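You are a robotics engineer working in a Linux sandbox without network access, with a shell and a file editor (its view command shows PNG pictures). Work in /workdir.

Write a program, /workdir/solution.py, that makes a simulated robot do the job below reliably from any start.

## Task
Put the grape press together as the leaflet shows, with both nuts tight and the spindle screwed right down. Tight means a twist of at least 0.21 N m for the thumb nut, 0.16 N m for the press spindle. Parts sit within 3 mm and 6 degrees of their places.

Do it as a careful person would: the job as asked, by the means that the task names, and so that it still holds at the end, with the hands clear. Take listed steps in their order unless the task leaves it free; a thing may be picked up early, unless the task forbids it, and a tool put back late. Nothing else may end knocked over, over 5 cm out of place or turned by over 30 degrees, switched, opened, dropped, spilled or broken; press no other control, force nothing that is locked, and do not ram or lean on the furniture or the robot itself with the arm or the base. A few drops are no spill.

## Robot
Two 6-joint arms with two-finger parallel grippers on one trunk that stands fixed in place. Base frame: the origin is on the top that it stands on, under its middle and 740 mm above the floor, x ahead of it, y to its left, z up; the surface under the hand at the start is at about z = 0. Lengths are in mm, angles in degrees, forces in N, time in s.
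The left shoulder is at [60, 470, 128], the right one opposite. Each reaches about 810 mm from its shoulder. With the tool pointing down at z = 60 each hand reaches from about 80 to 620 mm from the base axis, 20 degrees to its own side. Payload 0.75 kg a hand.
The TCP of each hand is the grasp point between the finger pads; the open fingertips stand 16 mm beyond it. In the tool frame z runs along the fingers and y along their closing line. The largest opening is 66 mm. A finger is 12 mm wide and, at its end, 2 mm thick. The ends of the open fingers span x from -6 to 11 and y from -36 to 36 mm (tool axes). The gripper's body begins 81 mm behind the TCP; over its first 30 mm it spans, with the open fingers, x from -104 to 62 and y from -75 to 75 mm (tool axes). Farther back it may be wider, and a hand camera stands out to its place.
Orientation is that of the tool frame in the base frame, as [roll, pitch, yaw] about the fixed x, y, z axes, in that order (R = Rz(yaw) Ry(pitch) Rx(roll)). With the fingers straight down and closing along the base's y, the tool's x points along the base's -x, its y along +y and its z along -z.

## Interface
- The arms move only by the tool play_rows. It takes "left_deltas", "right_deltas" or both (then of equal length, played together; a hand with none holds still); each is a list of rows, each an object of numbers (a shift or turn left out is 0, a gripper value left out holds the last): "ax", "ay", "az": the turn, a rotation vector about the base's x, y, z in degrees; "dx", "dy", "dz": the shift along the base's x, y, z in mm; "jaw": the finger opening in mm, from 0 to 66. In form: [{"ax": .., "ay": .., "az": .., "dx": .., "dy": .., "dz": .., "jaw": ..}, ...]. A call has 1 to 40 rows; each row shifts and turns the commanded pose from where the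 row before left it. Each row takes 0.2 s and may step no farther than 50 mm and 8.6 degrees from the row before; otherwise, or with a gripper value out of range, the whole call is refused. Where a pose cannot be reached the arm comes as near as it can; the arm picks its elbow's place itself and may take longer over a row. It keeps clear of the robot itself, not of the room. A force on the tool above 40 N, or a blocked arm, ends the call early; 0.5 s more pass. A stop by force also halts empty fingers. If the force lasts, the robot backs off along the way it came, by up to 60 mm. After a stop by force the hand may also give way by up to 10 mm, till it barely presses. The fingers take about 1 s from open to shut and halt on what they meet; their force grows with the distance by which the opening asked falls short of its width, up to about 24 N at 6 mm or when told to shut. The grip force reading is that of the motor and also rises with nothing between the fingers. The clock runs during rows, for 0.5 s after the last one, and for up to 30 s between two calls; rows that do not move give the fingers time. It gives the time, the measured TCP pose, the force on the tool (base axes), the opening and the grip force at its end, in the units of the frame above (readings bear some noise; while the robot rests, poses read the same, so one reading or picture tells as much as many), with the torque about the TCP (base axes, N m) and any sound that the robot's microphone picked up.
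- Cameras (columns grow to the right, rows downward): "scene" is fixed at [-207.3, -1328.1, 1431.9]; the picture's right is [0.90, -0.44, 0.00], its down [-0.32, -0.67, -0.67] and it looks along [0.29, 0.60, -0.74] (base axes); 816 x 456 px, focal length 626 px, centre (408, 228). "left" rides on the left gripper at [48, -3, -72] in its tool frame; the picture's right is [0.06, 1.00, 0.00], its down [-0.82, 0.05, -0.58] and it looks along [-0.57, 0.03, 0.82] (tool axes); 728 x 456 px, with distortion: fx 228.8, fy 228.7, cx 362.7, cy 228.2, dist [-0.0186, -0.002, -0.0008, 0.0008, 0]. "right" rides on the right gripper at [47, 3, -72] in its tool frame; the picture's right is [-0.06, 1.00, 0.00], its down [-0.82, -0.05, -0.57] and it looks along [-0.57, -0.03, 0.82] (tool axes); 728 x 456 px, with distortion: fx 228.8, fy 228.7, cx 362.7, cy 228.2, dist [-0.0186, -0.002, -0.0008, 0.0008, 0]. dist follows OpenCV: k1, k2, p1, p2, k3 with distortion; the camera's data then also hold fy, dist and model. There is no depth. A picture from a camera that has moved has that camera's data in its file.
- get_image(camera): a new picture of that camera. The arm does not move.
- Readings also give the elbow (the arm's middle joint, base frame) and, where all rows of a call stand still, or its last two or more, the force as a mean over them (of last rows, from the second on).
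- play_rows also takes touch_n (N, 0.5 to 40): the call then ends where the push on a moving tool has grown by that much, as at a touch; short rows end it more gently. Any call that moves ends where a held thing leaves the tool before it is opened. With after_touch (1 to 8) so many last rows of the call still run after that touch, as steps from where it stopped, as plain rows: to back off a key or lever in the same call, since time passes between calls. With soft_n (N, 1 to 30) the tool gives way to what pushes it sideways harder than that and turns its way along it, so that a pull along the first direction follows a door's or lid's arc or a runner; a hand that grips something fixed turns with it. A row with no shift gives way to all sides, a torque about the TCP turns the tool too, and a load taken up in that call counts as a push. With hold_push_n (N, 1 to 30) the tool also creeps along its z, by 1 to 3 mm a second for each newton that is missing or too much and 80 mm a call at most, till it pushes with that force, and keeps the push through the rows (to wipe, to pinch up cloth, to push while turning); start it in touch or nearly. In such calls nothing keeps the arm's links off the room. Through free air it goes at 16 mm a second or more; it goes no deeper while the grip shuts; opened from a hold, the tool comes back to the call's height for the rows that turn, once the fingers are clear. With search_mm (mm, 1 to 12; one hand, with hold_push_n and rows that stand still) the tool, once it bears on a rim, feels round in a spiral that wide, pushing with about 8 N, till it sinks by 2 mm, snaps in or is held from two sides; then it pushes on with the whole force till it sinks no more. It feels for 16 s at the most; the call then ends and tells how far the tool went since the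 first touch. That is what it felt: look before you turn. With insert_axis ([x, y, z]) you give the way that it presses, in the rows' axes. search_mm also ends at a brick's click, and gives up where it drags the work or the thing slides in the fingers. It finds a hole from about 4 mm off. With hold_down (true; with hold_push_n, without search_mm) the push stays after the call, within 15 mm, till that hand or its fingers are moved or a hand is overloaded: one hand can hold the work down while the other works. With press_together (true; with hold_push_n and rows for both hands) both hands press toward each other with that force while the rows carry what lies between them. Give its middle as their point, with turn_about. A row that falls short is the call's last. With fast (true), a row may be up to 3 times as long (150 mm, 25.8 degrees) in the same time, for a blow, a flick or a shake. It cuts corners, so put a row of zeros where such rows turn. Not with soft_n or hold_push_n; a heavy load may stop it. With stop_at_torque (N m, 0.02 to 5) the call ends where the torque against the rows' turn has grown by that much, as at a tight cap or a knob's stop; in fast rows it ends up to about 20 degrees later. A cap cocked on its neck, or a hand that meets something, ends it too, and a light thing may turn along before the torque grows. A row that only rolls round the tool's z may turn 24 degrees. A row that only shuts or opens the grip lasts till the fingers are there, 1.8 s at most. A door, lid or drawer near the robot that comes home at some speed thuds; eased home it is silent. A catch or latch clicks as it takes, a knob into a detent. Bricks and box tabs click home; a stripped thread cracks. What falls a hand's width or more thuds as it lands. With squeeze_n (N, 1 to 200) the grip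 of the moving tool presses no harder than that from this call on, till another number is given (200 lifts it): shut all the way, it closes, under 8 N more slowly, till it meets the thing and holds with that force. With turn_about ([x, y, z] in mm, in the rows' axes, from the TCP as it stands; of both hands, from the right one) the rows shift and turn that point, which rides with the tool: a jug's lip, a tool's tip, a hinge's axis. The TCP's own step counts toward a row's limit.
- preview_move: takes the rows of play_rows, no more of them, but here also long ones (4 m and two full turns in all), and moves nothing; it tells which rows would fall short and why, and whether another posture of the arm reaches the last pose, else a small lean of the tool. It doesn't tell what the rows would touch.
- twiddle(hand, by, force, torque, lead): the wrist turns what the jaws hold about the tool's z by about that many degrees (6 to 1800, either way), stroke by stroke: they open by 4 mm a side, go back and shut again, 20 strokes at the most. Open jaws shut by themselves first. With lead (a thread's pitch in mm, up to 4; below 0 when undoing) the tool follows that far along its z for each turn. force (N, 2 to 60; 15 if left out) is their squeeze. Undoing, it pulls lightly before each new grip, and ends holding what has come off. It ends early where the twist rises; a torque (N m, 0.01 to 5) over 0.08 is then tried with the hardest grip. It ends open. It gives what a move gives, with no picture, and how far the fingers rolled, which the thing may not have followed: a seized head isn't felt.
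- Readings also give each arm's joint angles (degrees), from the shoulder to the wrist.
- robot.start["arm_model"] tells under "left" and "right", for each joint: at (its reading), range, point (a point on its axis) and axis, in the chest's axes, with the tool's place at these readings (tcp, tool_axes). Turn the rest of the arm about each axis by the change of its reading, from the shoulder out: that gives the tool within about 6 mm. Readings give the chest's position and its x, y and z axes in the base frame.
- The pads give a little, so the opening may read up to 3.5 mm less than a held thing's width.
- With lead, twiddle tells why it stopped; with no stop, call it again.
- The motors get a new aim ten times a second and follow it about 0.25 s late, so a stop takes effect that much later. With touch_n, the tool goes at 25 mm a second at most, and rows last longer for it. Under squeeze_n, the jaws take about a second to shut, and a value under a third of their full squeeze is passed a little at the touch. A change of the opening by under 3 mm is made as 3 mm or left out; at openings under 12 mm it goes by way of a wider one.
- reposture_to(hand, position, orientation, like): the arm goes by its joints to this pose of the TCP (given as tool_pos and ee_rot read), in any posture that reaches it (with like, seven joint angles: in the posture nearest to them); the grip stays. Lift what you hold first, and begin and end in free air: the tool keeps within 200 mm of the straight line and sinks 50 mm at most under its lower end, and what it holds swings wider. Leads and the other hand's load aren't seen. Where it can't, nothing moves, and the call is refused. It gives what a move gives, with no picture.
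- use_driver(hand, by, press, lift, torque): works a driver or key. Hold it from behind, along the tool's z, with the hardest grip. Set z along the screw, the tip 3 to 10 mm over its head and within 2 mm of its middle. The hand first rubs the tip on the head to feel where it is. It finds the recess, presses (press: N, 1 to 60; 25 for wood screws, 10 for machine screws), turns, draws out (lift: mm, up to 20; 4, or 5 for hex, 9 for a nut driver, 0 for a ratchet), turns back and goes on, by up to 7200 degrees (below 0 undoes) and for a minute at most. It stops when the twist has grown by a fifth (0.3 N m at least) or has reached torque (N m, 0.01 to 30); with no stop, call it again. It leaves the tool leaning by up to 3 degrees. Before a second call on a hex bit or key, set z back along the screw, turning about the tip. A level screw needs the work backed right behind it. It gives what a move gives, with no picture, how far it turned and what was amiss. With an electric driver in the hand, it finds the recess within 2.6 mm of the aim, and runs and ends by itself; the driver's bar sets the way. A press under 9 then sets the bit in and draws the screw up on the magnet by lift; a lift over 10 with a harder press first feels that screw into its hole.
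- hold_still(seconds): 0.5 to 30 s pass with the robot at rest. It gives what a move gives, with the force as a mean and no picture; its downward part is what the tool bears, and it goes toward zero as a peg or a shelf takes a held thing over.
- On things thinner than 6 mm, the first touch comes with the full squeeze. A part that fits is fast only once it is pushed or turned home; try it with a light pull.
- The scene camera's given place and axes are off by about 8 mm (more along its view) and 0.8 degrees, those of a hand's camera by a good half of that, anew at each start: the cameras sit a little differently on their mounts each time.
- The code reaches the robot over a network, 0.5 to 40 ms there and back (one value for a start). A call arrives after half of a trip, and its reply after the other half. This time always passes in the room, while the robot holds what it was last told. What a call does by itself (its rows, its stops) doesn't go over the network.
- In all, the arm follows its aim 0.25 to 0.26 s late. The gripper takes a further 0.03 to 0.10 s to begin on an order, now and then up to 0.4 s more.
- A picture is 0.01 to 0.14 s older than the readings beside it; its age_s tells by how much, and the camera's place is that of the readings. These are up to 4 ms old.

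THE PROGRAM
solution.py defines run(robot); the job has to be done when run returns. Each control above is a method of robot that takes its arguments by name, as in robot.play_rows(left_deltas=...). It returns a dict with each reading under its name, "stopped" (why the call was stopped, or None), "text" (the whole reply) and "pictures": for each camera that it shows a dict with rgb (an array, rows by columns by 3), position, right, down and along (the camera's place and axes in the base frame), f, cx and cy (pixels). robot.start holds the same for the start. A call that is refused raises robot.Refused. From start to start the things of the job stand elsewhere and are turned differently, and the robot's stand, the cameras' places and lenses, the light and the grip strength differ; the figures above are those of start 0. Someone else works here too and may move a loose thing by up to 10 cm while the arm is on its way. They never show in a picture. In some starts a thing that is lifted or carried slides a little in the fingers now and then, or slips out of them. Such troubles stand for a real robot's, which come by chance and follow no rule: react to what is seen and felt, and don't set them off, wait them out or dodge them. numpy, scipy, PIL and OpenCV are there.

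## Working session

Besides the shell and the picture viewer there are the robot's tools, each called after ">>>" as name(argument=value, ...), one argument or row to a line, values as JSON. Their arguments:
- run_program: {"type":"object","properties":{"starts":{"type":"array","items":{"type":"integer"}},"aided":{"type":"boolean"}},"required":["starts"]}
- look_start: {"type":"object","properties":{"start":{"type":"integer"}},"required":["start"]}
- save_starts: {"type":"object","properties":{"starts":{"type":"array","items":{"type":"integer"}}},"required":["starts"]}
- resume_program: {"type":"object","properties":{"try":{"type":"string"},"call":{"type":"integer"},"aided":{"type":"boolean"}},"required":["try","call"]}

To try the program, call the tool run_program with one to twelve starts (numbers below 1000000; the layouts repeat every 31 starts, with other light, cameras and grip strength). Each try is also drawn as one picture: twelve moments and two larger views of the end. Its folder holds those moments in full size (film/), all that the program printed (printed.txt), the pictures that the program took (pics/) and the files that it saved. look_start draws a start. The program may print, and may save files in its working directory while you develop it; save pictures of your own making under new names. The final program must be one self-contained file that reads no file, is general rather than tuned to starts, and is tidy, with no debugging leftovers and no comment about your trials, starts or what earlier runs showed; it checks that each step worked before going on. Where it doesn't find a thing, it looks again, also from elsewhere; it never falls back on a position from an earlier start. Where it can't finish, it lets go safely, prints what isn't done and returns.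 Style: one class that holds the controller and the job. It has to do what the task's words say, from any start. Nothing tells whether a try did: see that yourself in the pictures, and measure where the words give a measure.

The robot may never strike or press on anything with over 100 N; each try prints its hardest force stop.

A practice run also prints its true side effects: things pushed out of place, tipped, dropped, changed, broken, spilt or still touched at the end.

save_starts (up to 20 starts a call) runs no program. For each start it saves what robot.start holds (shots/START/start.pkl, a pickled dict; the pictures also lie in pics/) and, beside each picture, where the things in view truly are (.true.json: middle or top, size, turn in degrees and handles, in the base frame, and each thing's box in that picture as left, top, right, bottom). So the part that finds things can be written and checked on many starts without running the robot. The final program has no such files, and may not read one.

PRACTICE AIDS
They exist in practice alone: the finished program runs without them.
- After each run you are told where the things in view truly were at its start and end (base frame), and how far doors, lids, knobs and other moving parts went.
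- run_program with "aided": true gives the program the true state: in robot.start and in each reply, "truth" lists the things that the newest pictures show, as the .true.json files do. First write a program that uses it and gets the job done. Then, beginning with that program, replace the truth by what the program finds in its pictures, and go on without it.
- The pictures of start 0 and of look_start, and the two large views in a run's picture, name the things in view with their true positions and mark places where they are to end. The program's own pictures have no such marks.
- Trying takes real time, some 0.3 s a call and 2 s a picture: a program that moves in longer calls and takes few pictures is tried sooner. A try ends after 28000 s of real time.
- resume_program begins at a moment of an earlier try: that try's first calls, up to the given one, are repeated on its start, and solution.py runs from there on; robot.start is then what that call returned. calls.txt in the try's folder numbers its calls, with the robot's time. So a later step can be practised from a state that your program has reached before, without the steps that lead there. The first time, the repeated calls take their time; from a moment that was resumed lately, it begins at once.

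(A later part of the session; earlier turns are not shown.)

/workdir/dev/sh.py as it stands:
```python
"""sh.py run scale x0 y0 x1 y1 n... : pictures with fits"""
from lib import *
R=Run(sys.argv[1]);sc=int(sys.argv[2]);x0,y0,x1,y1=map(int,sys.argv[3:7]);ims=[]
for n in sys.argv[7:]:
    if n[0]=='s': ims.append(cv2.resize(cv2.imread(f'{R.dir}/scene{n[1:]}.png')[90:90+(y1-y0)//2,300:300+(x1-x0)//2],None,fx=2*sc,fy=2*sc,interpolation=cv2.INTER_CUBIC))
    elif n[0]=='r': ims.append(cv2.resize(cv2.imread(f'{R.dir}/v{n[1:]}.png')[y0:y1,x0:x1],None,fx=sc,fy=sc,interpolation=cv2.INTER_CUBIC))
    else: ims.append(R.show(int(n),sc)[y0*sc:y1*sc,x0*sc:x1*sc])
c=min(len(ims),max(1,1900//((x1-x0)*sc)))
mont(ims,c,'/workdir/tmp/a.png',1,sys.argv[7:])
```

```bash
cd /workdir/src; cat x_dev.py; sed -n 1,200p e_hand.py | grep -n "thread\|Thread\|NUT\|SPINDLE" 
```

```text
# ======== development harness
import pickle, time, traceback, sys, base64, zlib, io, os
np.set_printoptions(linewidth=200, suppress=True, precision=1)
LOG = open('log.txt', 'w')
def say(*a): print(*a, file=LOG, flush=True)
TRACE = open('trace.txt', 'w')
class Rec:
    def __init__(s, r, n=0): s.r = r; s.start = r.start; s.Refused = r.Refused; s.n = n; s.last = r.start; s.truth = {}
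    def __getattr__(s, n):
        def f(**k):
            s.n += 1
            try: o = getattr(s.r, n)(**k)
            except s.r.Refused as e: say(s.n, n, 'REFUSED', e); raise
            if n != 'get_image':
                s.last = o; h = k.get('hand') or ('left' if 'left_deltas' in k else 'right'); rows = k.get(h + '_deltas', [])
                print(s.n, n[:5], h[0], len(rows), 'd', np.array([sum(r.get(a, 0) for r in rows) for a in ('dx', 'dy', 'dz', 'ax', 'ay', 'az')]), 'p', np.array(o[h + '_tool_pos']), 'q', np.delete(o[h + '_joint angles'], 2), 'F', o[h + '_force'], 'T', o[h + '_ft_torque'], 'g', o[h + '_finger_gap'], o[h + '_finger_force'], 'STOP' * bool(o.get('stopped')), file=TRACE, flush=True)
                notes = [l for l in o['text'].split('\n') if not l.startswith(('left_', 'right_', 'time', 'chest', 'truth'))]
                if o.get('stopped') or n != 'play_rows' or any(w in o['text'] for w in ('reach', 'sound', 'hear')): say(s.n, n, (o.get('stopped') or '')[:90], '|', ' '.join(x for x in notes if 'joints allow' not in x)[:300])
            else: s.truth = o.get('truth')
            return o
        return f
SHAPES = {k: v for k, v in globals().items() if isinstance(v, Record) and hasattr(v, 'solids')}
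class Pk(pickle.Pickler):
    def persistent_id(s, o): return next((k for k, v in SHAPES.items() if v is o), None)
class Up(pickle.Unpickler):
    def persistent_load(s, k): return SHAPES[k]
_best_fit = best_fit; FITS = []; CUR = Record(n=0)
def best_fit(view, own, guess, spread, tries, *a, **k):
    r = _best_fit(view, own, guess, spread, tries, *a, **k)
    name = next((k for k, v in SHAPES.items() if v is own), 'group')
    if r.pose is not None:
        FITS.append((view.n, own.edges[::1] if name == 'group' else None, name, view.pose, r.pose, r.match, guess))
        if CUR.n: say('    fit', view.n, name, f'{r.match:.2f}/{r.share:.2f}', 'd', twist(inverse(guess) @ r.pose), 'at', r.pose[:3, 3])
    elif CUR.n: say('    fit', view.n, name, 'none')
    return r
class Dev(Assembler):
    def snap(s, arm):
        shot = super().snap(arm); shot.n = s.robot.n; p = shot.picture
        cv2.imwrite(f'v{shot.n}.png', p['rgb'][..., ::-1]); META[shot.n] = dict(pic={k: v for k, v in p.items() if k != 'rgb'}, side=arm.side, joints=shot.joints, gap=shot.gap, truth=s.robot.truth, grip=arm.grip if arm.held else None)
        return shot
    def view(s, shot):
        v = super().view(shot); v.n = shot.n
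        if shot.n in META: META[shot.n].update(camera=v.pose, tool=s.tool(shot.arm, shot.joints))
        return v
    def send(s, arm, aims, **k):
        q0, a0 = arm.joints.copy(), arm.aim.copy(); ok = super().send(arm, aims, **k); r = s.robot.last
        JOINTS.append(dict(n=s.robot.n, side=arm.side, q0=q0, a0=a0, aims=np.array(aims), a=arm.aim.copy(), q=arm.joints.copy(), ok=ok, held=arm.held and arm.held.name, F=r[arm.side + '_force'], T=r[arm.side + '_ft_torque'], opt=k)); return ok
    def mark(s, tag):
        for a in s.arms.values(): a.shots = []
        pickle.dump((META, FITS), open('meta.pkl', 'wb'))
        b = io.BytesIO(); Pk(b).dump({k: v for k, v in vars(s).items() if k != 'robot'}); open(f'state{s.robot.n}.pkl', 'wb').write(b.getvalue())
        say(f'== {tag} call {s.robot.n} t={s.robot.last.get("time", 0):.0f} cpu={time.process_time():.0f}')
    def pick(s, p):
        say(s.robot.n, 'pick', p.thing.name, p.arm.side, 'at', p.thing.pose[:3, 3], 'w', p.width, 'tilt', round(180 - tilt(p.thing.pose @ p.hold)), 'cost', round(p.cost, 1), 'to', seat_of(p.place)[:3, 3])
        super().pick(p); say(s.robot.n, '  gap', p.arm.gap)
    def sight(s, arm, base):
        r = super().sight(arm, base); t = arm.held
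        say(s.robot.n, '  sight', r, 'grip change', twist(shift(*-PAD) @ arm.grip @ inverse(arm.first_grip) @ shift(*PAD)), 'on base', twist(inverse(base.pose) @ t.pose) if base else '', 'tilt', round(tilt(t.pose), 1)); s.truths(t.name.split()[-1], 'pan'); return r
    def truths(s, *names):
        for o in s.robot.truth or []:
            if any(n in o['name'] for n in names): say('      truth', {k: v for k, v in o.items() if k not in ('box', 'size')})
    def line_up(s, arm, j):
        n = s.robot.n; g = super().line_up(arm, j); d = arm.joints.copy(); d[1] = g[1]
        say(s.robot.n, '  line_up', s.robot.n - n, 'calls; miss', (s.tool(arm, d) @ arm.grip - s.tool(arm, g) @ arm.grip)[:3, 3], 'ang', twist(s.tool(arm) @ inverse(s.tool(arm, j)))[3:], 'lead', (arm.lead - LEAD).ravel()); return g
    def height_over(s, arm, p):
        h = super().height_over(arm, p); say(s.robot.n, f'  height {h:.1f} of {p.depth} off', (s.tool(arm) @ arm.grip - seat_of(p))[:2, 3], 'F', s.robot.last[arm.side + '_force'], 'gap', arm.gap); return h
    def recover(s):
        say(s.robot.n, 'RECOVER'); s.mark('trouble'); s.scene()
        super().recover(); s.mark('recovered')
    def scene(s, *names):
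        if s.robot.start.get('truth') is not None:
            cv2.imwrite(f'scene{s.robot.n + 1}.png', s.robot.get_image(camera='scene')['pictures']['scene']['rgb'][..., ::-1]); s.truths(*names)
    def where(s, arm, tag=''):
        r = s.robot.last; P = inverse(s.pan.pose) @ s.tool(arm) @ arm.grip
        say(s.robot.n, tag, 'at', P[:3, 3], 'tilt', round(tilt(P), 1), 'roll', round(arm.joints[5], 1), 'F', r[arm.side + '_force'], 'T', r[arm.side + '_ft_torque'], 'g', arm.gap, r[arm.side + '_finger_force'], 'sound' if 'sound' in r['text'] else '')
    def wind(s, arm, thing, *a, **k):
        q = arm.joints[5]; ran = super().wind(arm, thing, *a, **k); r = s.robot.last; P = inverse(s.pan.pose) @ s.tool(arm) @ shift(z=16)
        say(s.robot.n, f'  wind {q:.0f}>{arm.joints[5]:.0f} {ran} twist {s.wrist_twist(arm):.2f} tips', P[:3, 3], 'F', r[arm.side + '_force'], 'T', r[arm.side + '_ft_torque'], 'g', arm.gap); return ran
    def gauge(s, arm, thing):
        p = thing.pose; super().gauge(arm, thing); say(s.robot.n, '  gauge', (inverse(s.pan.pose) @ thing.pose)[:3, 3], 'change', twist(inverse(p) @ thing.pose)[[2, 5]])
    def stance(s, thing):
        r = super().stance(thing); say(s.robot.n, 'stance', r[0].side, r[2]); return r
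    def screw_down(s, t):
        s.mark('on ' + t.name); super().screw_down(t); s.mark(t.name); s.scene('pan')
    def finish(s, p, *a):
        super().finish(p, *a); s.mark(p.thing.name)
META = {}; JOINTS = []
_print = print
def print(*a, **k):
    if 'file' not in k: say('!!', *a)
    _print(*a, **k)
def run(robot):
    d = Dev.__new__(Dev) if STATE else Dev(Rec(robot, RESUME))
    try:
        if STATE:
            vars(d).update(Up(io.BytesIO(zlib.decompress(base64.b64decode(STATE)))).load()); d.robot = Rec(robot, RESUME); CUR.n = 1; vars(d).setdefault('wall', max(590, d.pan.pose[1, 3] + 675))
            for a in d.arms.values(): a.lead = LEAD.copy(); vars(a).setdefault('watching', False); vars(a).setdefault('shots', [])
            for t in d.things: vars(t).setdefault('lost', False); vars(t).setdefault('tried', [])
            if 'left_tool_pos' in robot.start: d.sense(robot.start)
        script(d)
    except Exception as e:
        say(traceback.format_exc()); print('FAILED', d.robot.n, repr(e))
    finally:
        pickle.dump((META, FITS), open('meta.pkl', 'wb')); pickle.dump(JOINTS, open('joints.pkl', 'wb')); d.mark('end')
81:NUT.grasps = leaning(0, 0, 4, 30, LEANS) + leaning(0, 0, 4, 30, (3, 6), cost=3)
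83:SPINDLE.grasps = [grasp((0, -26, BAR_HEIGHT), 9, yaw, lean, side * roll, cost=(yaw < 0) * 0.7)
86:SPINDLE.grasps += [grasp((0, 0, 38), 11.5, 0, side * lean, roll)
88:# Threads: the heights at which a part begins to screw and is down; the fingertips' height on it, with its slack; the width at
90:NUT.thread = Record(start=177.5, seat=NUT_SEAT, pitch=1.25, turns=6, grip=6.8, slack=1.8, width=30, opening=40, lift=0, tight=0.21)
91:SPINDLE.thread = Record(start=139.5, seat=SPINDLE_SEAT, pitch=2.0, turns=7, grip=65, slack=4, width=26, opening=45, lift=24, tight=0.16)
125:    return SPINDLE_REST if own is SPINDLE else np.eye(4)
130:    return LYING_STAVES if own is STAVE else [LYING_SPINDLE] if own is SPINDLE else [own]
134:         ("left", "thumb nut", NUT), ("left", "thumb nut", NUT), ("right", "pressing plate", PLATE),
135:         ("right", "block", BLOCK), ("right", "spindle", SPINDLE), ("right", "drain board", DRAIN))
```

```bash
cd /workdir/dev; grep -n "^== on thumb" ../runs/042_start3*/log.txt | head -2; sed -n '/^== on thumb nut call 656/,/^== on thumb nut call 690/p' ../runs/042_start3*/log.txt | cut -c1-200 | grep -v "truth" | head -70; python sh.py 042_start3 3 250 120 480 330 660 r664 664 675 687 r687
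```

```text
792:== on thumb nut call 656 t=942 cpu=207
807:== on thumb nut call 667 t=963 cpu=211
== on thumb nut call 656 t=942 cpu=207
656 stance left 0
    fit 658 group 0.52/0.78 d [-0.4 -0.1 -0.1 -0.4  0.  -0.1] at [305.2  65.1  -0.1]
    fit 658 NUT 0.86/1.00 d [ 0.6 -0.9 -0.4  0.5  0.5  0.5] at [189.6  67.6 177. ]
    fit 658 NUT 0.71/1.00 d [ 0.6 -1.  -4.4  0.4  0.5  0.8] at [189.5  67.8 178.9]
    fit 658 NUT 0.48/1.00 d [ 0.4 -0.8 -0.5 -0.2  0.3 -0.9] at [189.8  67.5 189.8]
    fit 661 group 0.52/0.62 d [-0.1 -0.2  0.1 -0.4  0.  -0.2] at [305.3  65.3   0.1]
    fit 661 NUT 0.80/1.00 d [ 0.1  0.4 -1.1 -0.1  0.1 -1.8] at [189.7  68.1 176.1]
661   gauge [115.6  -0.9 176. ] change [-0.9 -2. ]
    fit 664 group 0.50/0.44 d [ 0.6 -0.1 -0.1 -0.2 -0.9  0.2] at [304.7  65.5  -0.1]
    fit 664 NUT 0.39/0.95 d [ 0.8  0.1 -3.8 -0.2  0.2  2.2] at [191.   68.6 173.8]
!! Setback: the thumb nut is not seen on its thread.
664 RECOVER
== trouble call 664 t=959 cpu=211
== recovered call 667 t=963 cpu=211
== on thumb nut call 667 t=963 cpu=211
667 stance left 0
    fit 669 group 0.49/0.77 d [-0.6 -0.2 -0.  -0.5 -0.  -0.1] at [305.2  65.6  -0. ]
    fit 669 NUT 0.88/1.00 d [-0.   0.1 -0.   0.2  0.  -0. ] at [189.8  68.1 176. ]
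    fit 669 NUT 0.72/1.00 d [ 0.1 -0.  -3.4  0.5  0.3 -0.1] at [189.8  68.2 178.7]
    fit 669 NUT 0.48/1.00 d [ 0.1  0.  -3.   0.   0.1 -0.1] at [189.7  68.1 186.1]
    fit 672 group 0.53/0.61 d [-0.2 -0.3  0.2 -0.5  0.1 -0.2] at [305.4  65.9   0.2]
    fit 672 NUT 0.79/1.00 d [-0.1  0.4 -0.1 -0.1  0.  -0.5] at [189.6  68.4 175.8]
672   gauge [115.5  -0.8 175.9] change [-0.2 -0.7]
    fit 675 group 0.51/0.44 d [ 0.2  0.6 -0.1 -0.1 -0.6  0.2] at [305.2  65.3  -0.1]
    fit 675 NUT 0.37/1.00 d [ 0.6  0.5 -2.7 -0.2  0.3 -2.2] at [190.9  68.5 174.3]
!! Setback: the thumb nut is not seen on its thread.
675 RECOVER
== trouble call 675 t=979 cpu=215
== recovered call 678 t=983 cpu=215
== on thumb nut call 678 t=983 cpu=215
678 stance left 0
    fit 680 group 0.50/0.78 d [-0.5 -0.3  0.  -0.5  0.   0.1] at [305.6  65.6   0. ]
    fit 680 NUT 0.89/1.00 d [ 0.  -0.   0.2  0.   0.   0. ] at [190.   67.9 176. ]
    fit 680 NUT 0.77/1.00 d [ 0.  -0.1 -3.5  0.2  0.1  0.4] at [190.   68.  178.3]
    fit 680 NUT 0.49/1.00 d [ 0.4 -0.  -4.   0.2  0.2 -0.1] at [189.6  67.9 184.8]
    fit 684 group 0.53/0.60 d [-0.3  0.4  0.3 -0.4  0.2 -0.3] at [306.   65.2   0.3]
    fit 684 NUT 0.81/1.00 d [-0.1  0.3  0.3 -0.1  0.1 -0. ] at [189.9  68.  176.2]
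684   gauge [115.5  -0.8 176.3] change [ 0.3 -0.3]
    fit 687 group 0.53/0.44 d [ 0.9  0.1 -0.4  0.1 -0.5  0.1] at [305.1  65.1  -0.4]
    fit 687 NUT 0.32/0.93 d [ 0.3  0.6 -3.2 -0.2  0.2  0.7] at [190.8  69.  173.7]
!! Setback: the thumb nut is not seen on its thread.
687 RECOVER
== trouble call 687 t=1000 cpu=219
== recovered call 690 t=1004 cpu=219
== on thumb nut call 690 t=1004 cpu=219Traceback (most recent call last):
  File "/workdir/dev/sh.py", line 7, in <module>
    else: ims.append(R.show(int(n),sc)[y0*sc:y1*sc,x0*sc:x1*sc])
                     ~~~~~~^^^^^^^^^^^
  File "/workdir/dev/lib.py", line 40, in show
    v=s.view(n); items=[(globals()[f[2]] if f[1] is None else shape([],[f[1]]),f[4]) for f in s.fits if f[0]==n and (only is None or f[2]==only)]
  File "/workdir/dev/lib.py", line 38, in view
    m=s.meta[n]; p=dict(m['pic'],rgb=cv2.imread(f'{s.dir}/v{n}.png')[...,::-1]); v=make_view(p,m['camera'],m['tool'],m['gap']); v.tool=m['tool']; v.grip=m['grip']; v.n=n; return v
      ~~~~~~^^^
KeyError: 660
```

```bash
cd /workdir/dev; python sh.py 042_start3 3 260 130 470 330 661 r664 664
```

```text
(no output)
```

View /workdir/tmp/a.png

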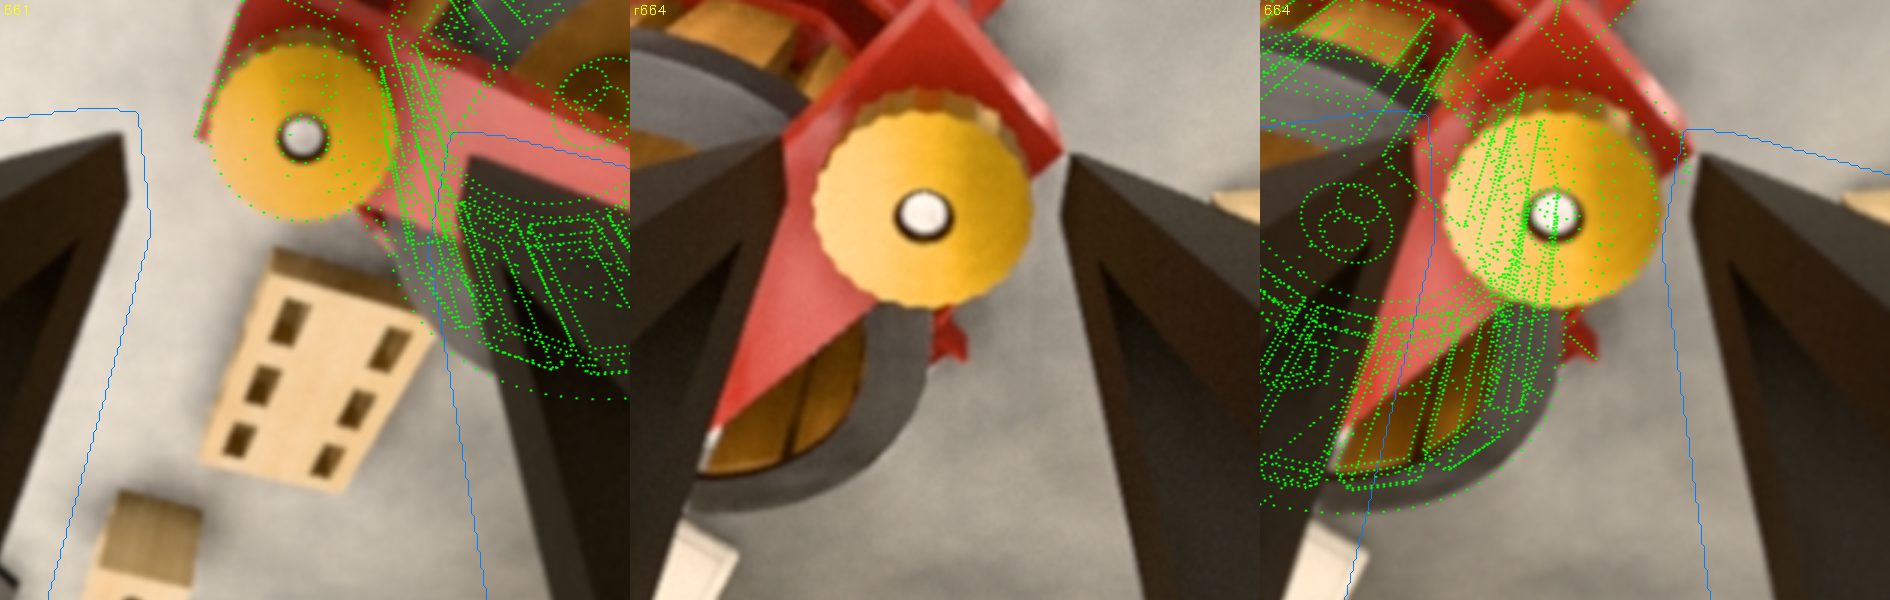

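```bash
cd /workdir/src; grep -n "^def " d_see.py; sed -n '/^def edge_points/,/^def likely_places/p' d_see.py | head -150
```

```text
5:def finger_shadow(gap):
12:def make_view(picture, camera, tool, gap):
26:def project(view, points):
36:def sample(image, pixels, smooth=cv2.INTER_LINEAR):
40:def cell(view, pixels):
45:def in_sight(view, pixels):
49:def seek_edges(view, edges, radius):
70:def fit(view, own, guess, spread, others=(), start=None, radii=(7, 5, 3.5, 2.5, 2)):
103:def covered(view, solids):
116:def grain(image):
122:def plan_view(view, height, others):
145:def likely_places(view, own, count, others=()):
179:def left_edge(views):
191:def edge_distances(view, known):
201:def fallen(own, last, solids, random, count=40000):
218:def climb(views, own, poses, random):
244:def best_fit(view, own, guess, spread, tries, others=(), pivot=np.eye(4), enough=0.72):
261:def merit(result):
265:def doubt_at(pose, result):
272:def fused(part, base, part_again, base_again, eye):
285:def right_way_round(views, pan):
292:def sighting(view, result):
```

```bash
cd /workdir/dev; ./lg 042_start4 "== on thumb nut call 844" 190 | head -90
```

```text
== on thumb nut call 844 t=1430 cpu=359
844 stance right 28
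852   gauge [116.    0.8 177.4] change [0.1 4.4]
855   gauge [116.    0.8 177.3] change [-0.  0.]
858   wind -17>21 True twist 0.16 tips [116.3   3.2 179.8] F [10.9, 10.5, 8.3] T [-0.48, 0, 0.04] g 27.7
863   wind -17>21 True twist 0.19 tips [115.9   2.2 180.4] F [-7.2, -5.1, -0.2] T [-0.3, -0.18, 0.04] g 27.7
865   wind -17>21 True twist 0.20 tips [116.7   2.8 182.2] F [-2.8, -2.2, 0.1] T [-0.13, -0.36, 0.04] g 27.7
867   wind -17>21 True twist 0.14 tips [116.9   2.8 182.5] F [3.6, 4.9, 2.8] T [-0.29, -0.13, 0.01] g 27.7
869   wind -17>21 True twist 0.22 tips [117.    2.8 183.4] F [4, 3.7, 1.5] T [-0.4, -0.07, 0.08] g 27.7
871   wind -17>21 True twist 0.14 tips [116.9   2.7 183.9] F [4, 3.2, 1.6] T [-0.31, 0, 0.05] g 27.7
873   wind -17>21 True twist 0.17 tips [117.2   2.8 184.8] F [-3.5, -3.2, 0] T [-0.13, -0.21, 0.06] g 27.7
875   wind -17>21 True twist 0.19 tips [116.5   2.1 184.2] F [-1.6, -2.7, -0.4] T [-0.31, -0.16, 0.05] g 27.7
877   wind -17>21 True twist 0.19 tips [116.3   2.3 182.9] F [-6.4, -5.3, 0.4] T [-0.15, -0.33, 0.04] g 27.7
879   wind -17>21 True twist 0.20 tips [116.8   2.2 184.8] F [0.6, 1.6, 1.9] T [-0.35, -0.12, 0.06] g 27.7
881   wind -17>22 True twist 0.14 tips [116.9   2.6 184. ] F [-4.8, -5.8, -0.1] T [-0.03, -0.31, 0.03] g 27.7
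883   gauge [116.    0.8 175.8] change [-0.1 -2. ]
885   wind -17>22 True twist 0.13 tips [115.4   1.7 181.3] F [8.5, 7.7, 10.1] T [-0.46, 0.1, 0.03] g 27.7
887   wind -17>21 True twist 0.18 tips [116.1   2.1 182.3] F [4.6, 4.8, 4.1] T [-0.51, 0.04, 0.05] g 27.7
889   wind -17>21 True twist 0.20 tips [116.2   2.  182.6] F [4.4, 4.8, 1.4] T [-0.46, -0.02, 0.06] g 27.7
891   wind -17>21 True twist 0.20 tips [116.3   2.  182.7] F [-6, -7.1, -1] T [-0.06, -0.39, 0.05] g 27.7
893   wind -17>21 True twist 0.20 tips [115.8   1.7 184. ] F [1.5, 2, 2.1] T [-0.47, -0.1, 0.03] g 27.7
895   wind -17>21 True twist 0.17 tips [116.4   2.4 183.6] F [-4.9, -4.4, -0.3] T [-0.04, -0.3, 0.06] g 27.7
898   wind -17>21 True twist 0.22 tips [115.6   1.6 180.7] F [-7.5, -7.1, -0.3] T [-0.16, -0.34, 0.06] g 27.7
900   wind -17>21 True twist 0.17 tips [115.8   1.5 183.3] F [7.3, 7.5, 10.7] T [-0.54, 0.06, 0.03] g 27.7
903   wind -17>21 True twist 0.21 tips [115.    1.2 180.5] F [-4.7, -4.8, -0.5] T [-0.09, -0.32, 0.09] g 27.7
905   wind -17>21 True twist 0.20 tips [115.1   1.1 181.5] F [3.7, 2.7, 0.9] T [-0.28, -0.05, 0.11] g 27.7
907   wind -17>21 True twist 0.19 tips [115.2   1.2 180.8] F [-2.4, -2.1, 0.1] T [-0.2, -0.22, 0.06] g 27.7
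909   gauge [116.    0.8 174. ] change [-0.4  0. ]
910   wind -17>21 True twist 0.17 tips [114.6   0.3 182.3] F [6.1, 5.4, 6.1] T [-0.49, 0.05, 0.04] g 27.7
912   wind -17>21 True twist 0.15 tips [115.7   1.2 182.5] F [-5.5, -6.1, -0.6] T [-0.12, -0.37, -0.01] g 27.7
916   wind -17>21 True twist 0.14 tips [116.2   2.2 179.4] F [-5, -4.7, -0.1] T [-0.17, -0.14, 0.05] g 27.7
918   wind -17>21 True twist 0.19 tips [116.4   2.5 179.2] F [4.6, 3.6, 1.9] T [-0.38, -0.08, 0.05] g 27.7
920   wind -17>21 True twist 0.15 tips [116.6   2.6 180.1] F [1.2, -0.9, -0.2] T [-0.29, -0.15, 0.01] g 27.7
922   wind -17>21 True twist 0.19 tips [117.1   2.7 179.3] F [3.7, 3.5, 0.8] T [-0.37, -0.05, 0.06] g 27.7
924   wind -17>22 True twist 0.13 tips [116.4   2.4 179.8] F [3.4, 4, 2.4] T [-0.41, 0.11, 0.05] g 27.7
926   wind -17>21 True twist 0.18 tips [116.7   2.4 179.8] F [6.9, 6.5, 6] T [-0.38, -0.01, 0.06] g 27.7
928   wind -17>21 True twist 0.22 tips [116.2   2.4 180.2] F [-10.4, -10.7, -3.4] T [-0.03, -0.42, 0.07] g 27.7
930   wind -17>21 True twist 0.19 tips [116.9   2.8 180.6] F [5.6, 6.5, 4.4] T [-0.39, -0.04, 0.06] g 27.7
932   wind -17>21 True twist 0.20 tips [116.5   2.3 180.5] F [8.7, 8.6, 6.3] T [-0.47, 0.06, 0.08] g 27.7
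934   gauge [116.    0.7 172.4] change [-0.1  0.7]
935   wind -17>21 True twist 0.20 tips [116.7   2.3 180.1] F [-7.3, -6.8, 0.1] T [-0.11, -0.34, 0.06] g 27.7
937   wind -17>21 True twist 0.17 tips [116.8   2.5 180.9] F [2.2, 2.7, 1.3] T [-0.28, -0.08, 0.06] g 27.7
940   wind -17>21 True twist 0.17 tips [116.1   1.6 178.4] F [9.1, 8.3, 5] T [-0.49, 0, 0.02] g 27.7
942   wind -17>22 True twist 0.21 tips [116.    2.  178.3] F [3.1, 4.9, 0.8] T [-0.32, -0.18, 0.05] g 27.7
944   wind -17>21 True twist 0.24 tips [115.8   1.6 178.8] F [7.3, 8.5, 4.5] T [-0.5, -0.01, 0.09] g 27.7
946   wind -17>22 True twist 0.16 tips [115.4   1.3 179.5] F [-6.1, -7.5, 0.5] T [-0.04, -0.24, 0.07] g 27.7
948   wind -17>21 True twist 0.20 tips [115.9   1.7 179. ] F [-7.4, -5.8, -1.2] T [-0.1, -0.38, 0.04] g 27.7
950   wind -17>21 True twist 0.19 tips [116.    1.6 179.9] F [8.4, 8.2, 5.1] T [-0.48, 0, 0.04] g 27.7
952   wind -17>21 True twist 0.18 tips [116.1   1.6 181.8] F [-7.6, -7.1, 1.4] T [-0.15, -0.36, 0.01] g 27.4
954   wind -17>21 True twist 0.19 tips [116.    1.3 181.4] F [2.3, 1.4, 2.8] T [-0.47, -0.03, 0.04] g 27.4
957   wind -17>21 True twist 0.19 tips [115.1   0.9 178.2] F [4.7, 4.8, 2.8] T [-0.49, 0.08, 0.07] g 27.7
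959   gauge [116.    0.7 170.8] change [-0.1  0.1]
960   wind -17>21 True twist 0.18 tips [114.8   0.5 178.8] F [-6.1, -5.8, 0.3] T [-0.11, -0.37, 0.02] g 27.7
962   wind -17>22 True twist 0.14 tips [114.9   0.8 179.2] F [-11.5, -10.4, -6] T [0.04, -0.28, 0.07] g 27.7
964   wind -17>21 True twist 0.21 tips [115.4   1.2 179.4] F [-5.8, -4.9, 0.6] T [-0.12, -0.43, 0.03] g 27.7
967   wind -17>21 True twist 0.21 tips [116.4   2.2 179.1] F [-1.7, -2.4, -0.2] T [-0.38, -0.17, 0.03] g 27.7
969 play_rows stopped in row 8 (right hand): the torque grew by the amount asked; the commanded pose is  | stopped in row 8 (right hand): the torque grew by the amount asked; the commanded p
969   wind -17>17 False twist 0.04 tips [116.1   1.4 178.3] F [-3.6, -3.9, -0.4] T [0.02, -0.11, 0.01] g 27.7
972   gauge [116.    0.7 170.1] change [-0.1 -0. ]
978   wind -8>-4 True twist -0.11 tips [115.   -0.4 177.3] F [-12.8, -9.8, -7.5] T [0.24, -0.09, -0.08] g 28.1
979   wind -4>-1 True twist 0.00 tips [114.4  -0.6 177.4] F [-14.1, -12.5, -8.6] T [0.07, -0.19, -0.05] g 27.7
980   wind -1>2 True twist 0.05 tips [114.1  -0.7 177.5] F [-4.8, -4.1, -1.2] T [0.04, -0.05, 0.05] g 27.4
981   wind 2>5 True twist 0.13 tips [114.2  -0.5 177.8] F [-6.1, -5.6, -0.9] T [-0.04, -0.18, 0.06] g 27.1
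982   wind 5>9 True twist 0.15 tips [114.2  -0.1 177.9] F [-11.2, -8.6, -5] T [0.1, -0.26, 0.1] g 27.1
983   wind 9>12 True twist 0.30 tips [114.4   0.1 178.1] F [2.6, 4.4, -1.2] T [-0.45, 0.01, 0.19] g 27.1
985 play_rows stopped in row 7 (right hand): the held thing left the tool; the commanded pose is now the | stopped in row 7 (right hand): the held thing left the tool; the commanded pose is 
!! Setback: the fingers slid off the thumb nut.
985 RECOVER
== trouble call 985 t=1706 cpu=369
== recovered call 988 t=1709 cpu=369
== on thumb nut call 988 t=1709 cpu=369
988 stance right 28
989 reposture_to  | 
!! Setback: the thumb nut is not seen on its thread.
994 RECOVER
== trouble call 994 t=1715 cpu=372
== recovered call 997 t=1719 cpu=372
== on thumb nut call 997 t=1719 cpu=372
997 stance right 28
!! Setback: the thumb nut is not seen on its thread.
1002 RECOVER
== trouble call 1002 t=1724 cpu=375
== recovered call 1005 t=1728 cpu=375
== on thumb nut call 1005 t=1728 cpu=375
1005 stance right 28
!! Setback: the thumb nut is not seen on its thread.
1009 RECOVER
== trouble call 1009 t=1731 cpu=378
== recovered call 1012 t=1735 cpu=378
== on thumb nut call 1012 t=1735 cpu=378
```

```bash
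cd /workdir/dev; sed -n '/^978 /,/^986 /p' ../runs/042_start4/trace.txt | cut -c1-260; python sh.py 042_start4 2 200 60 520 330 r972 972 r992 992 994; sed -n 1,102p ../src/d_see.py; sed -n 244,263p ../src/d_see.py
```

```text
978 play_ r 3 d [ 0.   0.   0.   1.1  1.3 -3.1] p [496.6 -28.3 191.2] q [44.5 38.6 43.1  2.9 71.4 -4.4] F [-12.8, -9.8, -7.5] T [0.24, -0.09, -0.08] g 28.1 23.7 
979 play_ r 3 d [ 0.   0.   0.   1.1  1.3 -3.1] p [496.  -28.4 191.3] q [44.5 38.6 43.   2.8 71.6 -1.2] F [-14.1, -12.5, -8.6] T [0.07, -0.19, -0.05] g 27.7 24.2 
980 play_ r 3 d [ 0.   0.   0.   1.1  1.3 -3.1] p [495.7 -28.4 191.4] q [44.6 38.6 42.9  2.7 71.8  2.2] F [-4.8, -4.1, -1.2] T [0.04, -0.05, 0.05] g 27.4 24.1 
981 play_ r 3 d [ 0.   0.   0.   1.1  1.3 -3.1] p [495.8 -28.2 191.7] q [44.6 38.6 42.9  2.7 71.7  5.2] F [-6.1, -5.6, -0.9] T [-0.04, -0.18, 0.06] g 27.1 24.2 
982 play_ r 3 d [ 0.   0.   0.   1.1  1.3 -3.1] p [495.9 -27.8 191.8] q [44.6 38.6 42.9  2.6 71.7  8.8] F [-11.2, -8.6, -5.0] T [0.1, -0.26, 0.1] g 27.1 24.2 
983 play_ r 3 d [ 0.   0.   0.   1.1  1.3 -3.1] p [496.1 -27.7 192. ] q [44.6 38.6 42.8  2.5 71.6 11.7] F [2.6, 4.4, -1.2] T [-0.45, 0.01, 0.19] g 27.1 23.8 
984 play_ r 5 d [  0.    0.    0.   -9.3 -11.2  26.4] p [498.3 -28.1 192.2] q [ 44.3  38.6  43.    3.1  71.  -17.3] F [12.3, 12.1, 5.2] T [-0.23, 0.16, -0.04] g 40.3 0.0 
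985 play_ r 8 d [  0.    0.    0.   12.2  14.6 -34.5] p [491.  -27.3 190.8] q [44.8 38.5 43.   3.  72.5 11.5] F [-11.8, -11.0, -6.1] T [0.15, -0.21, -0.05] g 0.0 17.5 STOP
987 play_ r 1 d [-0.6  0.1 15.6  1.2 -1.1  0.1] p [490.9 -27.2 195. ] q [44.8 38.5 42.2  3.1 73.1 11.2] F [-8.4, -7.8, -6.6] T [0.15, -0.14, -0.05] g 0.0 18.2 
988 play_ r 9 d [-16.8 -21.2  61.3   0.9  -1.1  -0. ] p [476.7 -43.3 250.2] q [44.6 34.  39.8  3.1 79.  11.1] F [3.4, 4.1, -2.5] T [0.07, -0.19, -0.01] g 0.0 17.6 
989 repos r 0 d [0 0 0 0 0 0] p [476.4 -43.2 251. ] q [44.7 33.9 39.8  3.1 79.1 11.1] F [-7.5, -8.0, -5.6] T [0.26, -0.1, -0.01] g 0.0 17.7 
990 play_ r 2 d [19.  12.8 -2.4 -2.9 -4.8  7.3] p [492.6 -30.8 252.4] q [44.7 41.6 26.   2.3 83.9  2.7] F [-12.8, -12.0, -7.0] T [0.1, -0.01, 0.02] g 0.0 17.9 
992 play_ r 1 d [0 0 0 0 0 0] p [494.  -31.4 252.5] q [44.7 41.8 25.6  1.9 84.   2.5] F [-13.2, -12.5, -9.0] T [0.16, -0.2, -0.07] g 38.0 0.1 
993 play_ r 2 d [ -3.3  -3.7 -23.7   0.8  -0.6  -0.4] p [493.4 -31.9 209.3] q [44.7 37.1 42.3  2.1 72.8  2.3] F [15.0, 14.9, 5.1] T [-0.18, 0.1, -0.03] g 38.0 0.1 
996 play_ r 1 d [  1.8   2.8 -12.1  -0.9   0.8   0.3] p [493.4 -32.6 210.8] q [44.7 36.8 42.6  1.9 72.8  2.3] F [-10.1, -9.9, -6.6] T [0.13, -0.15, 0.02] g 38.0 0.0 
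997 play_ r 9 d [-20.8 -20.3  60.4   1.1  -1.2   0.2] p [477.3 -49.2 254.9] q [44.6 32.  42.4  1.9 77.5  2.3] F [2.8, 1.8, -3.5] T [0.14, -0.23, 0.01] g 38.0 0.1 
998 play_ r 1 d [ 19.9  23.1 -20.4  -0.4   0.8  -0.1] p [492.1 -31.3 257.5] q [44.8 41.  26.3  1.9 83.6  2.7] F [-12.9, -12.7, -9.1] T [0.12, -0.16, 0.03] g 38.0 0.0 
1000 play_ r 2 d [ -0.8  -6.3 -28.3   0.6  -0.1  -0.8] p [493.7 -32.3 207.5] q [44.6 36.9 43.1  2.2 72.4  2.6] F [15.0, 15.7, 6.0] T [-0.21, 0.12, -0.01] g 38.0 0.0 
1001 play_ r 1 d [-2.6  1.4  0.4 -0.   0.   0.3] p [492.3 -32.1 208.4] q [44.6 36.7 43.4  2.2 72.2  2.8] F [12.6, 12.4, 3.9] T [-0.11, 0.12, 0.04] g 38.0 0.1 
1004 play_ r 1 d [  3.3   1.5 -12.8  -0.9   0.8  -0. ] p [492.4 -32.8 210.2] q [44.7 36.6 43.1  2.1 72.6  2.8] F [-9.7, -10.0, -6.4] T [0.13, -0.15, 0.02] g 38.0 0.0 
1005 play_ r 9 d [-21.  -20.5  62.8   1.1  -1.2   0.2] p [475.6 -50.2 255.4] q [44.6 31.9 42.5  2.2 78.   2.8] F [-0.5, -0.9, -4.9] T [0.2, -0.2, 0.0] g 38.0 0.1 
1006 play_ r 1 d [ 21.4  23.4 -22.2  -0.8   0.6   0.4] p [492.9 -31.8 257.6] q [44.7 41.6 25.   2.2 84.3  2.9] F [-11.5, -11.7, -7.3] T [0.03, -0.12, -0.05] g 38.0 0.0 
1008 play_ r 2 d [ -3.8  -3.8 -27.7   0.4  -0.4  -0.2] p [492.3 -32.4 208.9] q [44.7 36.6 43.3  2.1 72.4  2.8] F [15.5, 14.1, 6.4] T [-0.1, 0.18, -0.01] g 38.0 0.1 
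1011 play_ r 1 d [  3.5   0.9 -11.5  -0.8   0.8  -0.4] p [491.8 -32.1 208.9] q [44.7 36.4 43.7  2.1 72.   2.6] F [4.2, 5.6, 2.3] T [-0.25, 0.13, 0.02] g 38.0 0.1 
1012 play_ r 9 d [-20.5 -20.1  60.5   1.2  -1.3   0.2] p [475.8 -49.1 253.8] q [44.6 31.8 43.   2.1 77.3  2.6] F [-1.1, -0.1, -6.3] T [0.21, -0.14, -0.01] g 38.0 0.1 
1013 play_ r 1 d [ 22.   22.  -19.3  -0.7   0.6   0.2] p [494.  -30.8 259.2] q [44.7 42.6 22.8  2.  85.3  2.8] F [-11.5, -11.6, -7.9] T [0.17, -0.1, 0.05] g 38.0 0.1 
1015 play_ r 2 d [ -3.6  -4.  -30.    0.2  -0.   -0.4] p [492.3 -32.5 209.1] q [44.7 36.9 42.9  2.  72.8  2.8] F [14.0, 14.8, 5.7] T [-0.13, 0.19, 0.02] g 38.0 0.0 
1018 play_ r 1 d [  1.9   1.7 -10.5  -0.8   0.7   0. ] p [491.7 -32.3 207.1] q [44.8 36.6 43.6  2.  72.2  2.8] F [-0.6, 1.1, -1.4] T [-0.03, -0.07, -0.04] g 38.0 0.2 
1019 play_ r 9 d [-19.9 -19.5  55.6   1.   -1.    0.2] p [476.6 -48.5 249.2] q [44.7 32.2 43.2  2.  77.2  2.8] F [-0.6, -1.0, -6.2] T [0.15, -0.21, -0.03] g 38.0 0.1 
1020 play_ r 1 d [ 21.4  21.4 -13.4  -0.2   0.1   0.2] p [492.8 -31.8 261.1] q [44.7 41.6 24.5  2.  84.5  2.8] F [-11.9, -10.9, -8.4] T [0.09, -0.09, -0.05] g 38.0 0.0 
1022 play_ r 2 d [ -2.   -4.8 -32.    0.1   0.1  -0.6] p [493.3 -32.3 208.2] q [44.7 36.7 43.4  2.  72.   2.6] F [15.6, 15.4, 6.0] T [-0.1, 0.14, 0.03] g 38.0 0.2 
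1025 play_ r 1 d [  1.5   3.2 -11.   -0.7   0.5   0.3] p [492.8 -32.3 207.5] q [44.7 36.6 43.7  2.  71.9  2.6] F [2.9, 1.9, 0.5] T [-0.23, 0.13, 0.02] g 38.0 0.0 
1026 play_ r 9 d [-20.1 -19.6  57.2   1.   -1.1   0.2] p [476.9 -48.8 250.3] q [44.7 31.8 43.7  1.8 76.6  2.6] F [-0.8, -1.8, -6.1] T [0.23, -0.18, 0.01] g 38.0 0.0 
1027 play_ r 1 d [ 20.6  21.6 -14.3  -0.3   0.5   0.3] p [492.3 -31.  260.6] q [44.8 41.3 25.2  2.1 84.   2.6] F [-11.6, -11.9, -8.2] T [0.07, -0.13, -0.06] g 38.0 0.1 
1029 play_ r 2 d [ -2.7  -4.8 -31.8   0.    0.2  -0.6] p [492.5 -31.6 207.3] q [44.7 37.4 42.2  2.1 73.2  2.4] F [14.5, 15.3, 5.6] T [-0.18, 0.13, 0.01] g 38.0 0.1 
1030 play_ r 1 d [ 0.8  0.4  1.3  0.2 -0.2 -0. ] p [493.4 -32.1 208.9] q [44.6 36.8 43.1  2.1 72.2  2.4] F [14.8, 15.7, 6.3] T [-0.2, 0.16, -0.02] g 38.0 0.1 


# ---------------------------------------------------------------- pictures

def finger_shadow(gap):
    """Sets of points in the tool frame whose hulls cover the fingers and their carriages in the hand camera's picture."""
    blade = [(9.5, -1, 18), (-8, -1, 18), (9.5, 4, 18), (16, 14, -9), (23, 25, -33), (-30, 2, -45), (-30, 5, -80), (0, 7, -66)]
    carriage = [(27, 12, -42), (27, 200, -42), (-20, 200, -80), (-30, 5, -80)]
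    return [np.add(points, (0, gap / 2, 0)) * (1, side, 1) for points in (blade, carriage) for side in (-1, 1)]


def make_view(picture, camera, tool, gap):
    view = Record(pose=camera, eye=camera[:3, 3], image=cv2.GaussianBlur(picture["rgb"].astype(np.float32), (0, 0), 0.6),
                  focal=np.array([picture["f"], picture.get("fy", picture["f"])]),
                  centre=np.array([picture["cx"], picture["cy"]]), lens=picture.get("dist", np.zeros(5)))
    cover = np.zeros(view.image.shape[:2], np.uint8)
    for finger in finger_shadow(gap):
        local = carry(inverse(camera) @ tool, finger)
        pixels = local[:, :2] / np.maximum(local[:, 2:], 2) * view.focal + view.centre
        cv2.fillConvexPoly(cover, cv2.convexHull(pixels.astype(np.int32)), 1)
    cover[[0, -1]] = cover[:, [0, -1]] = 1
    view.free = cv2.dilate(cover, np.ones((5, 5), np.uint8)) == 0
    return view


def project(view, points):
    local = (points - view.eye) @ view.pose[:3, :3]
    x, y = np.clip(np.moveaxis(local[..., :2] / np.maximum(local[..., 2:], 1e-3), -1, 0), -2.4, 2.4)
    k1, k2, p1, p2 = view.lens[:4]
    square = x * x + y * y
    radial = 1 + k1 * square + k2 * square ** 2
    return view.centre + view.focal * np.stack([x * radial + 2 * p1 * x * y + p2 * (square + 2 * x * x),
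                                                y * radial + 2 * p2 * x * y + p1 * (square + 2 * y * y)], -1)


def sample(image, pixels, smooth=cv2.INTER_LINEAR):
    return cv2.remap(image, pixels.astype(np.float32), None, smooth, borderMode=cv2.BORDER_REPLICATE)


def cell(view, pixels):
    """The row and column of each pixel, or of the nearest one in the picture."""
    return tuple(np.moveaxis(np.clip(pixels[..., ::-1].round(), 0, np.array(view.free.shape) - 1).astype(int), -1, 0))


def in_sight(view, pixels):
    return view.free[cell(view, pixels)]


def seek_edges(view, edges, radius):
    """Looks across each edge for a step in colour; gives its pixel, the direction of search and the step's sign (0: none)."""
    pixels = project(view, edges[:, :3])
    along = project(view, edges[:, :3] + 0.2 * edges[:, 3:]) - pixels
    along /= length(along)[:, None] + 1e-9
    across = along[:, ::-1] * (-1, 1)
    steps = np.arange(-radius - 1, radius + 1.1, 0.5)
    track = pixels[:, None] + steps[:, None] * across[:, None]
    colour = sum(sample(view.image, track + k * along[:, None], cv2.INTER_CUBIC) for k in (-1, 0, 1)) / 3
    change = colour[:, 2:] - colour[:, :-2]
    slope = length(change)
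    before, middle, after = slope[:, :-2], slope[:, 1:-1], slope[:, 2:]
    strength = middle / np.sqrt(colour[:, 2:-2].mean(2).clip(0) / 100 + 0.2)
    appeal = np.sqrt(strength) * ((middle >= before) & (middle > after)) * np.exp(-(steps[2:-2] / radius) ** 2)
    best = np.arange(len(edges)), appeal.argmax(1)
    curve = np.minimum(before - 2 * middle + after, -1e-6)[best]
    found = pixels + (steps[2:-2][best[1]] + np.clip(0.25 * (before - after)[best] / curve, -0.5, 0.5))[:, None] * across
    real = (appeal[best] > 0) & (strength[best] > 4) & in_sight(view, found)
    return found, across, real * np.sign(change[:, 1:-1][best].sum(1))


def fit(view, own, guess, spread, others=(), start=None, radii=(7, 5, 3.5, 2.5, 2)):
    """Lays a shape's edges on the picture. spread is the doubt in the guess, as a twist in the shape's frame."""
    pose, stiffness = guess if start is None else start, np.diag(1 / np.square(spread))
    nudges = np.array([frame(step[:3], step[3:]) for step in np.eye(7, 6, -1) * 0.01])
    for radius in radii:
        if radius in (radii[0], radii[-2]):
            whole = visible_edges(own, carry(inverse(pose), view.eye))
            edges = whole[in_sight(view, project(view, carry(pose, whole[:, :3])))]
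            if len(edges) and len(others):
                edges = edges[~hidden(view.eye, carry(pose, edges[:, :3]), others)]
            if len(edges) < 10:
                return NO_FIT
        found, across, sign = seek_edges(view, moved(pose, edges), radius)
        scale = max(0.45, radius / 5)
        for _ in range(3):
            misses = ((project(view, carry(pose @ nudges, edges[:, :3])) - found) * across).sum(-1)
            miss, slopes = misses[0], (misses[1:] - misses[0]) / 0.01
            weights = np.abs(sign) / (scale ** 2 + miss ** 2) * min(0.2, 20 / len(edges))
            weighted = slopes * weights
            weighted -= np.outer(weighted @ sign, weights * sign) / (weights.sum() + 11)   # blur may swell what is bright
            information = weighted @ slopes.T
            step = -np.linalg.solve(information + stiffness, weighted @ miss + stiffness @ twist(inverse(guess) @ pose))
            pose = pose @ frame(step[:3], step[3:])
    return Record(pose=pose, match=np.mean(np.abs(sign) * np.exp(-(miss / 0.8) ** 2)), share=len(edges) / len(whole),
                  information=information, frame=pose, doubt=np.linalg.inv(information + stiffness))


NO_FIT = Record(pose=None, match=0.0, share=0.0)
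LOOSE = (40, 40, 30, 6, 6, 10)
PLAN_STEP = 3.0
PLAN = np.stack(np.meshgrid(np.arange(-110, 780, PLAN_STEP), np.arange(-780, 790, PLAN_STEP), indexing="ij"), -1)


def best_fit(view, own, guess, spread, tries, others=(), pivot=np.eye(4), enough=0.72):
    """Fits from the guess and from poses scattered round it; gives the best match.

    spread is a twist in the frame pivot, which is given in the shape's frame."""
    own, guess = joined([(own, inverse(pivot))]), guess @ pivot
    random, best = np.random.default_rng(0), NO_FIT
    for attempt in range(tries):
        offset = random.normal(size=6) * np.minimum(spread, (5, 5, 5, 3, 3, 3)) * min(attempt / 3, 1)
        result = fit(view, own, guess, spread, others, start=guess @ frame(offset[:3], offset[3:]))
        best = max(best, result, key=merit)
        if best.match > enough:
            break
    if best is not NO_FIT:
        best.pose = best.pose @ inverse(pivot)
    return best


def merit(result):
    return result.match * min(result.share / 0.5, 1)
[ WARN:0@0.450] global loadsave.cpp:275 findDecoder imread_('/workdir/runs/042_start4/v992.png'): can't open/read file: check file path/integrity
Traceback (most recent call last):
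  File "/workdir/dev/sh.py", line 6, in <module>
    elif n[0]=='r': ims.append(cv2.resize(cv2.imread(f'{R.dir}/v{n[1:]}.png')[y0:y1,x0:x1],None,fx=sc,fy=sc,interpolation=cv2.INTER_CUBIC))
                                          ~~~~~~~~~~~~~~~~~~~~~~~~~~~~~~~~~~~^^^^^^^^^^^^^
TypeError: 'NoneType' object is not subscriptable
```

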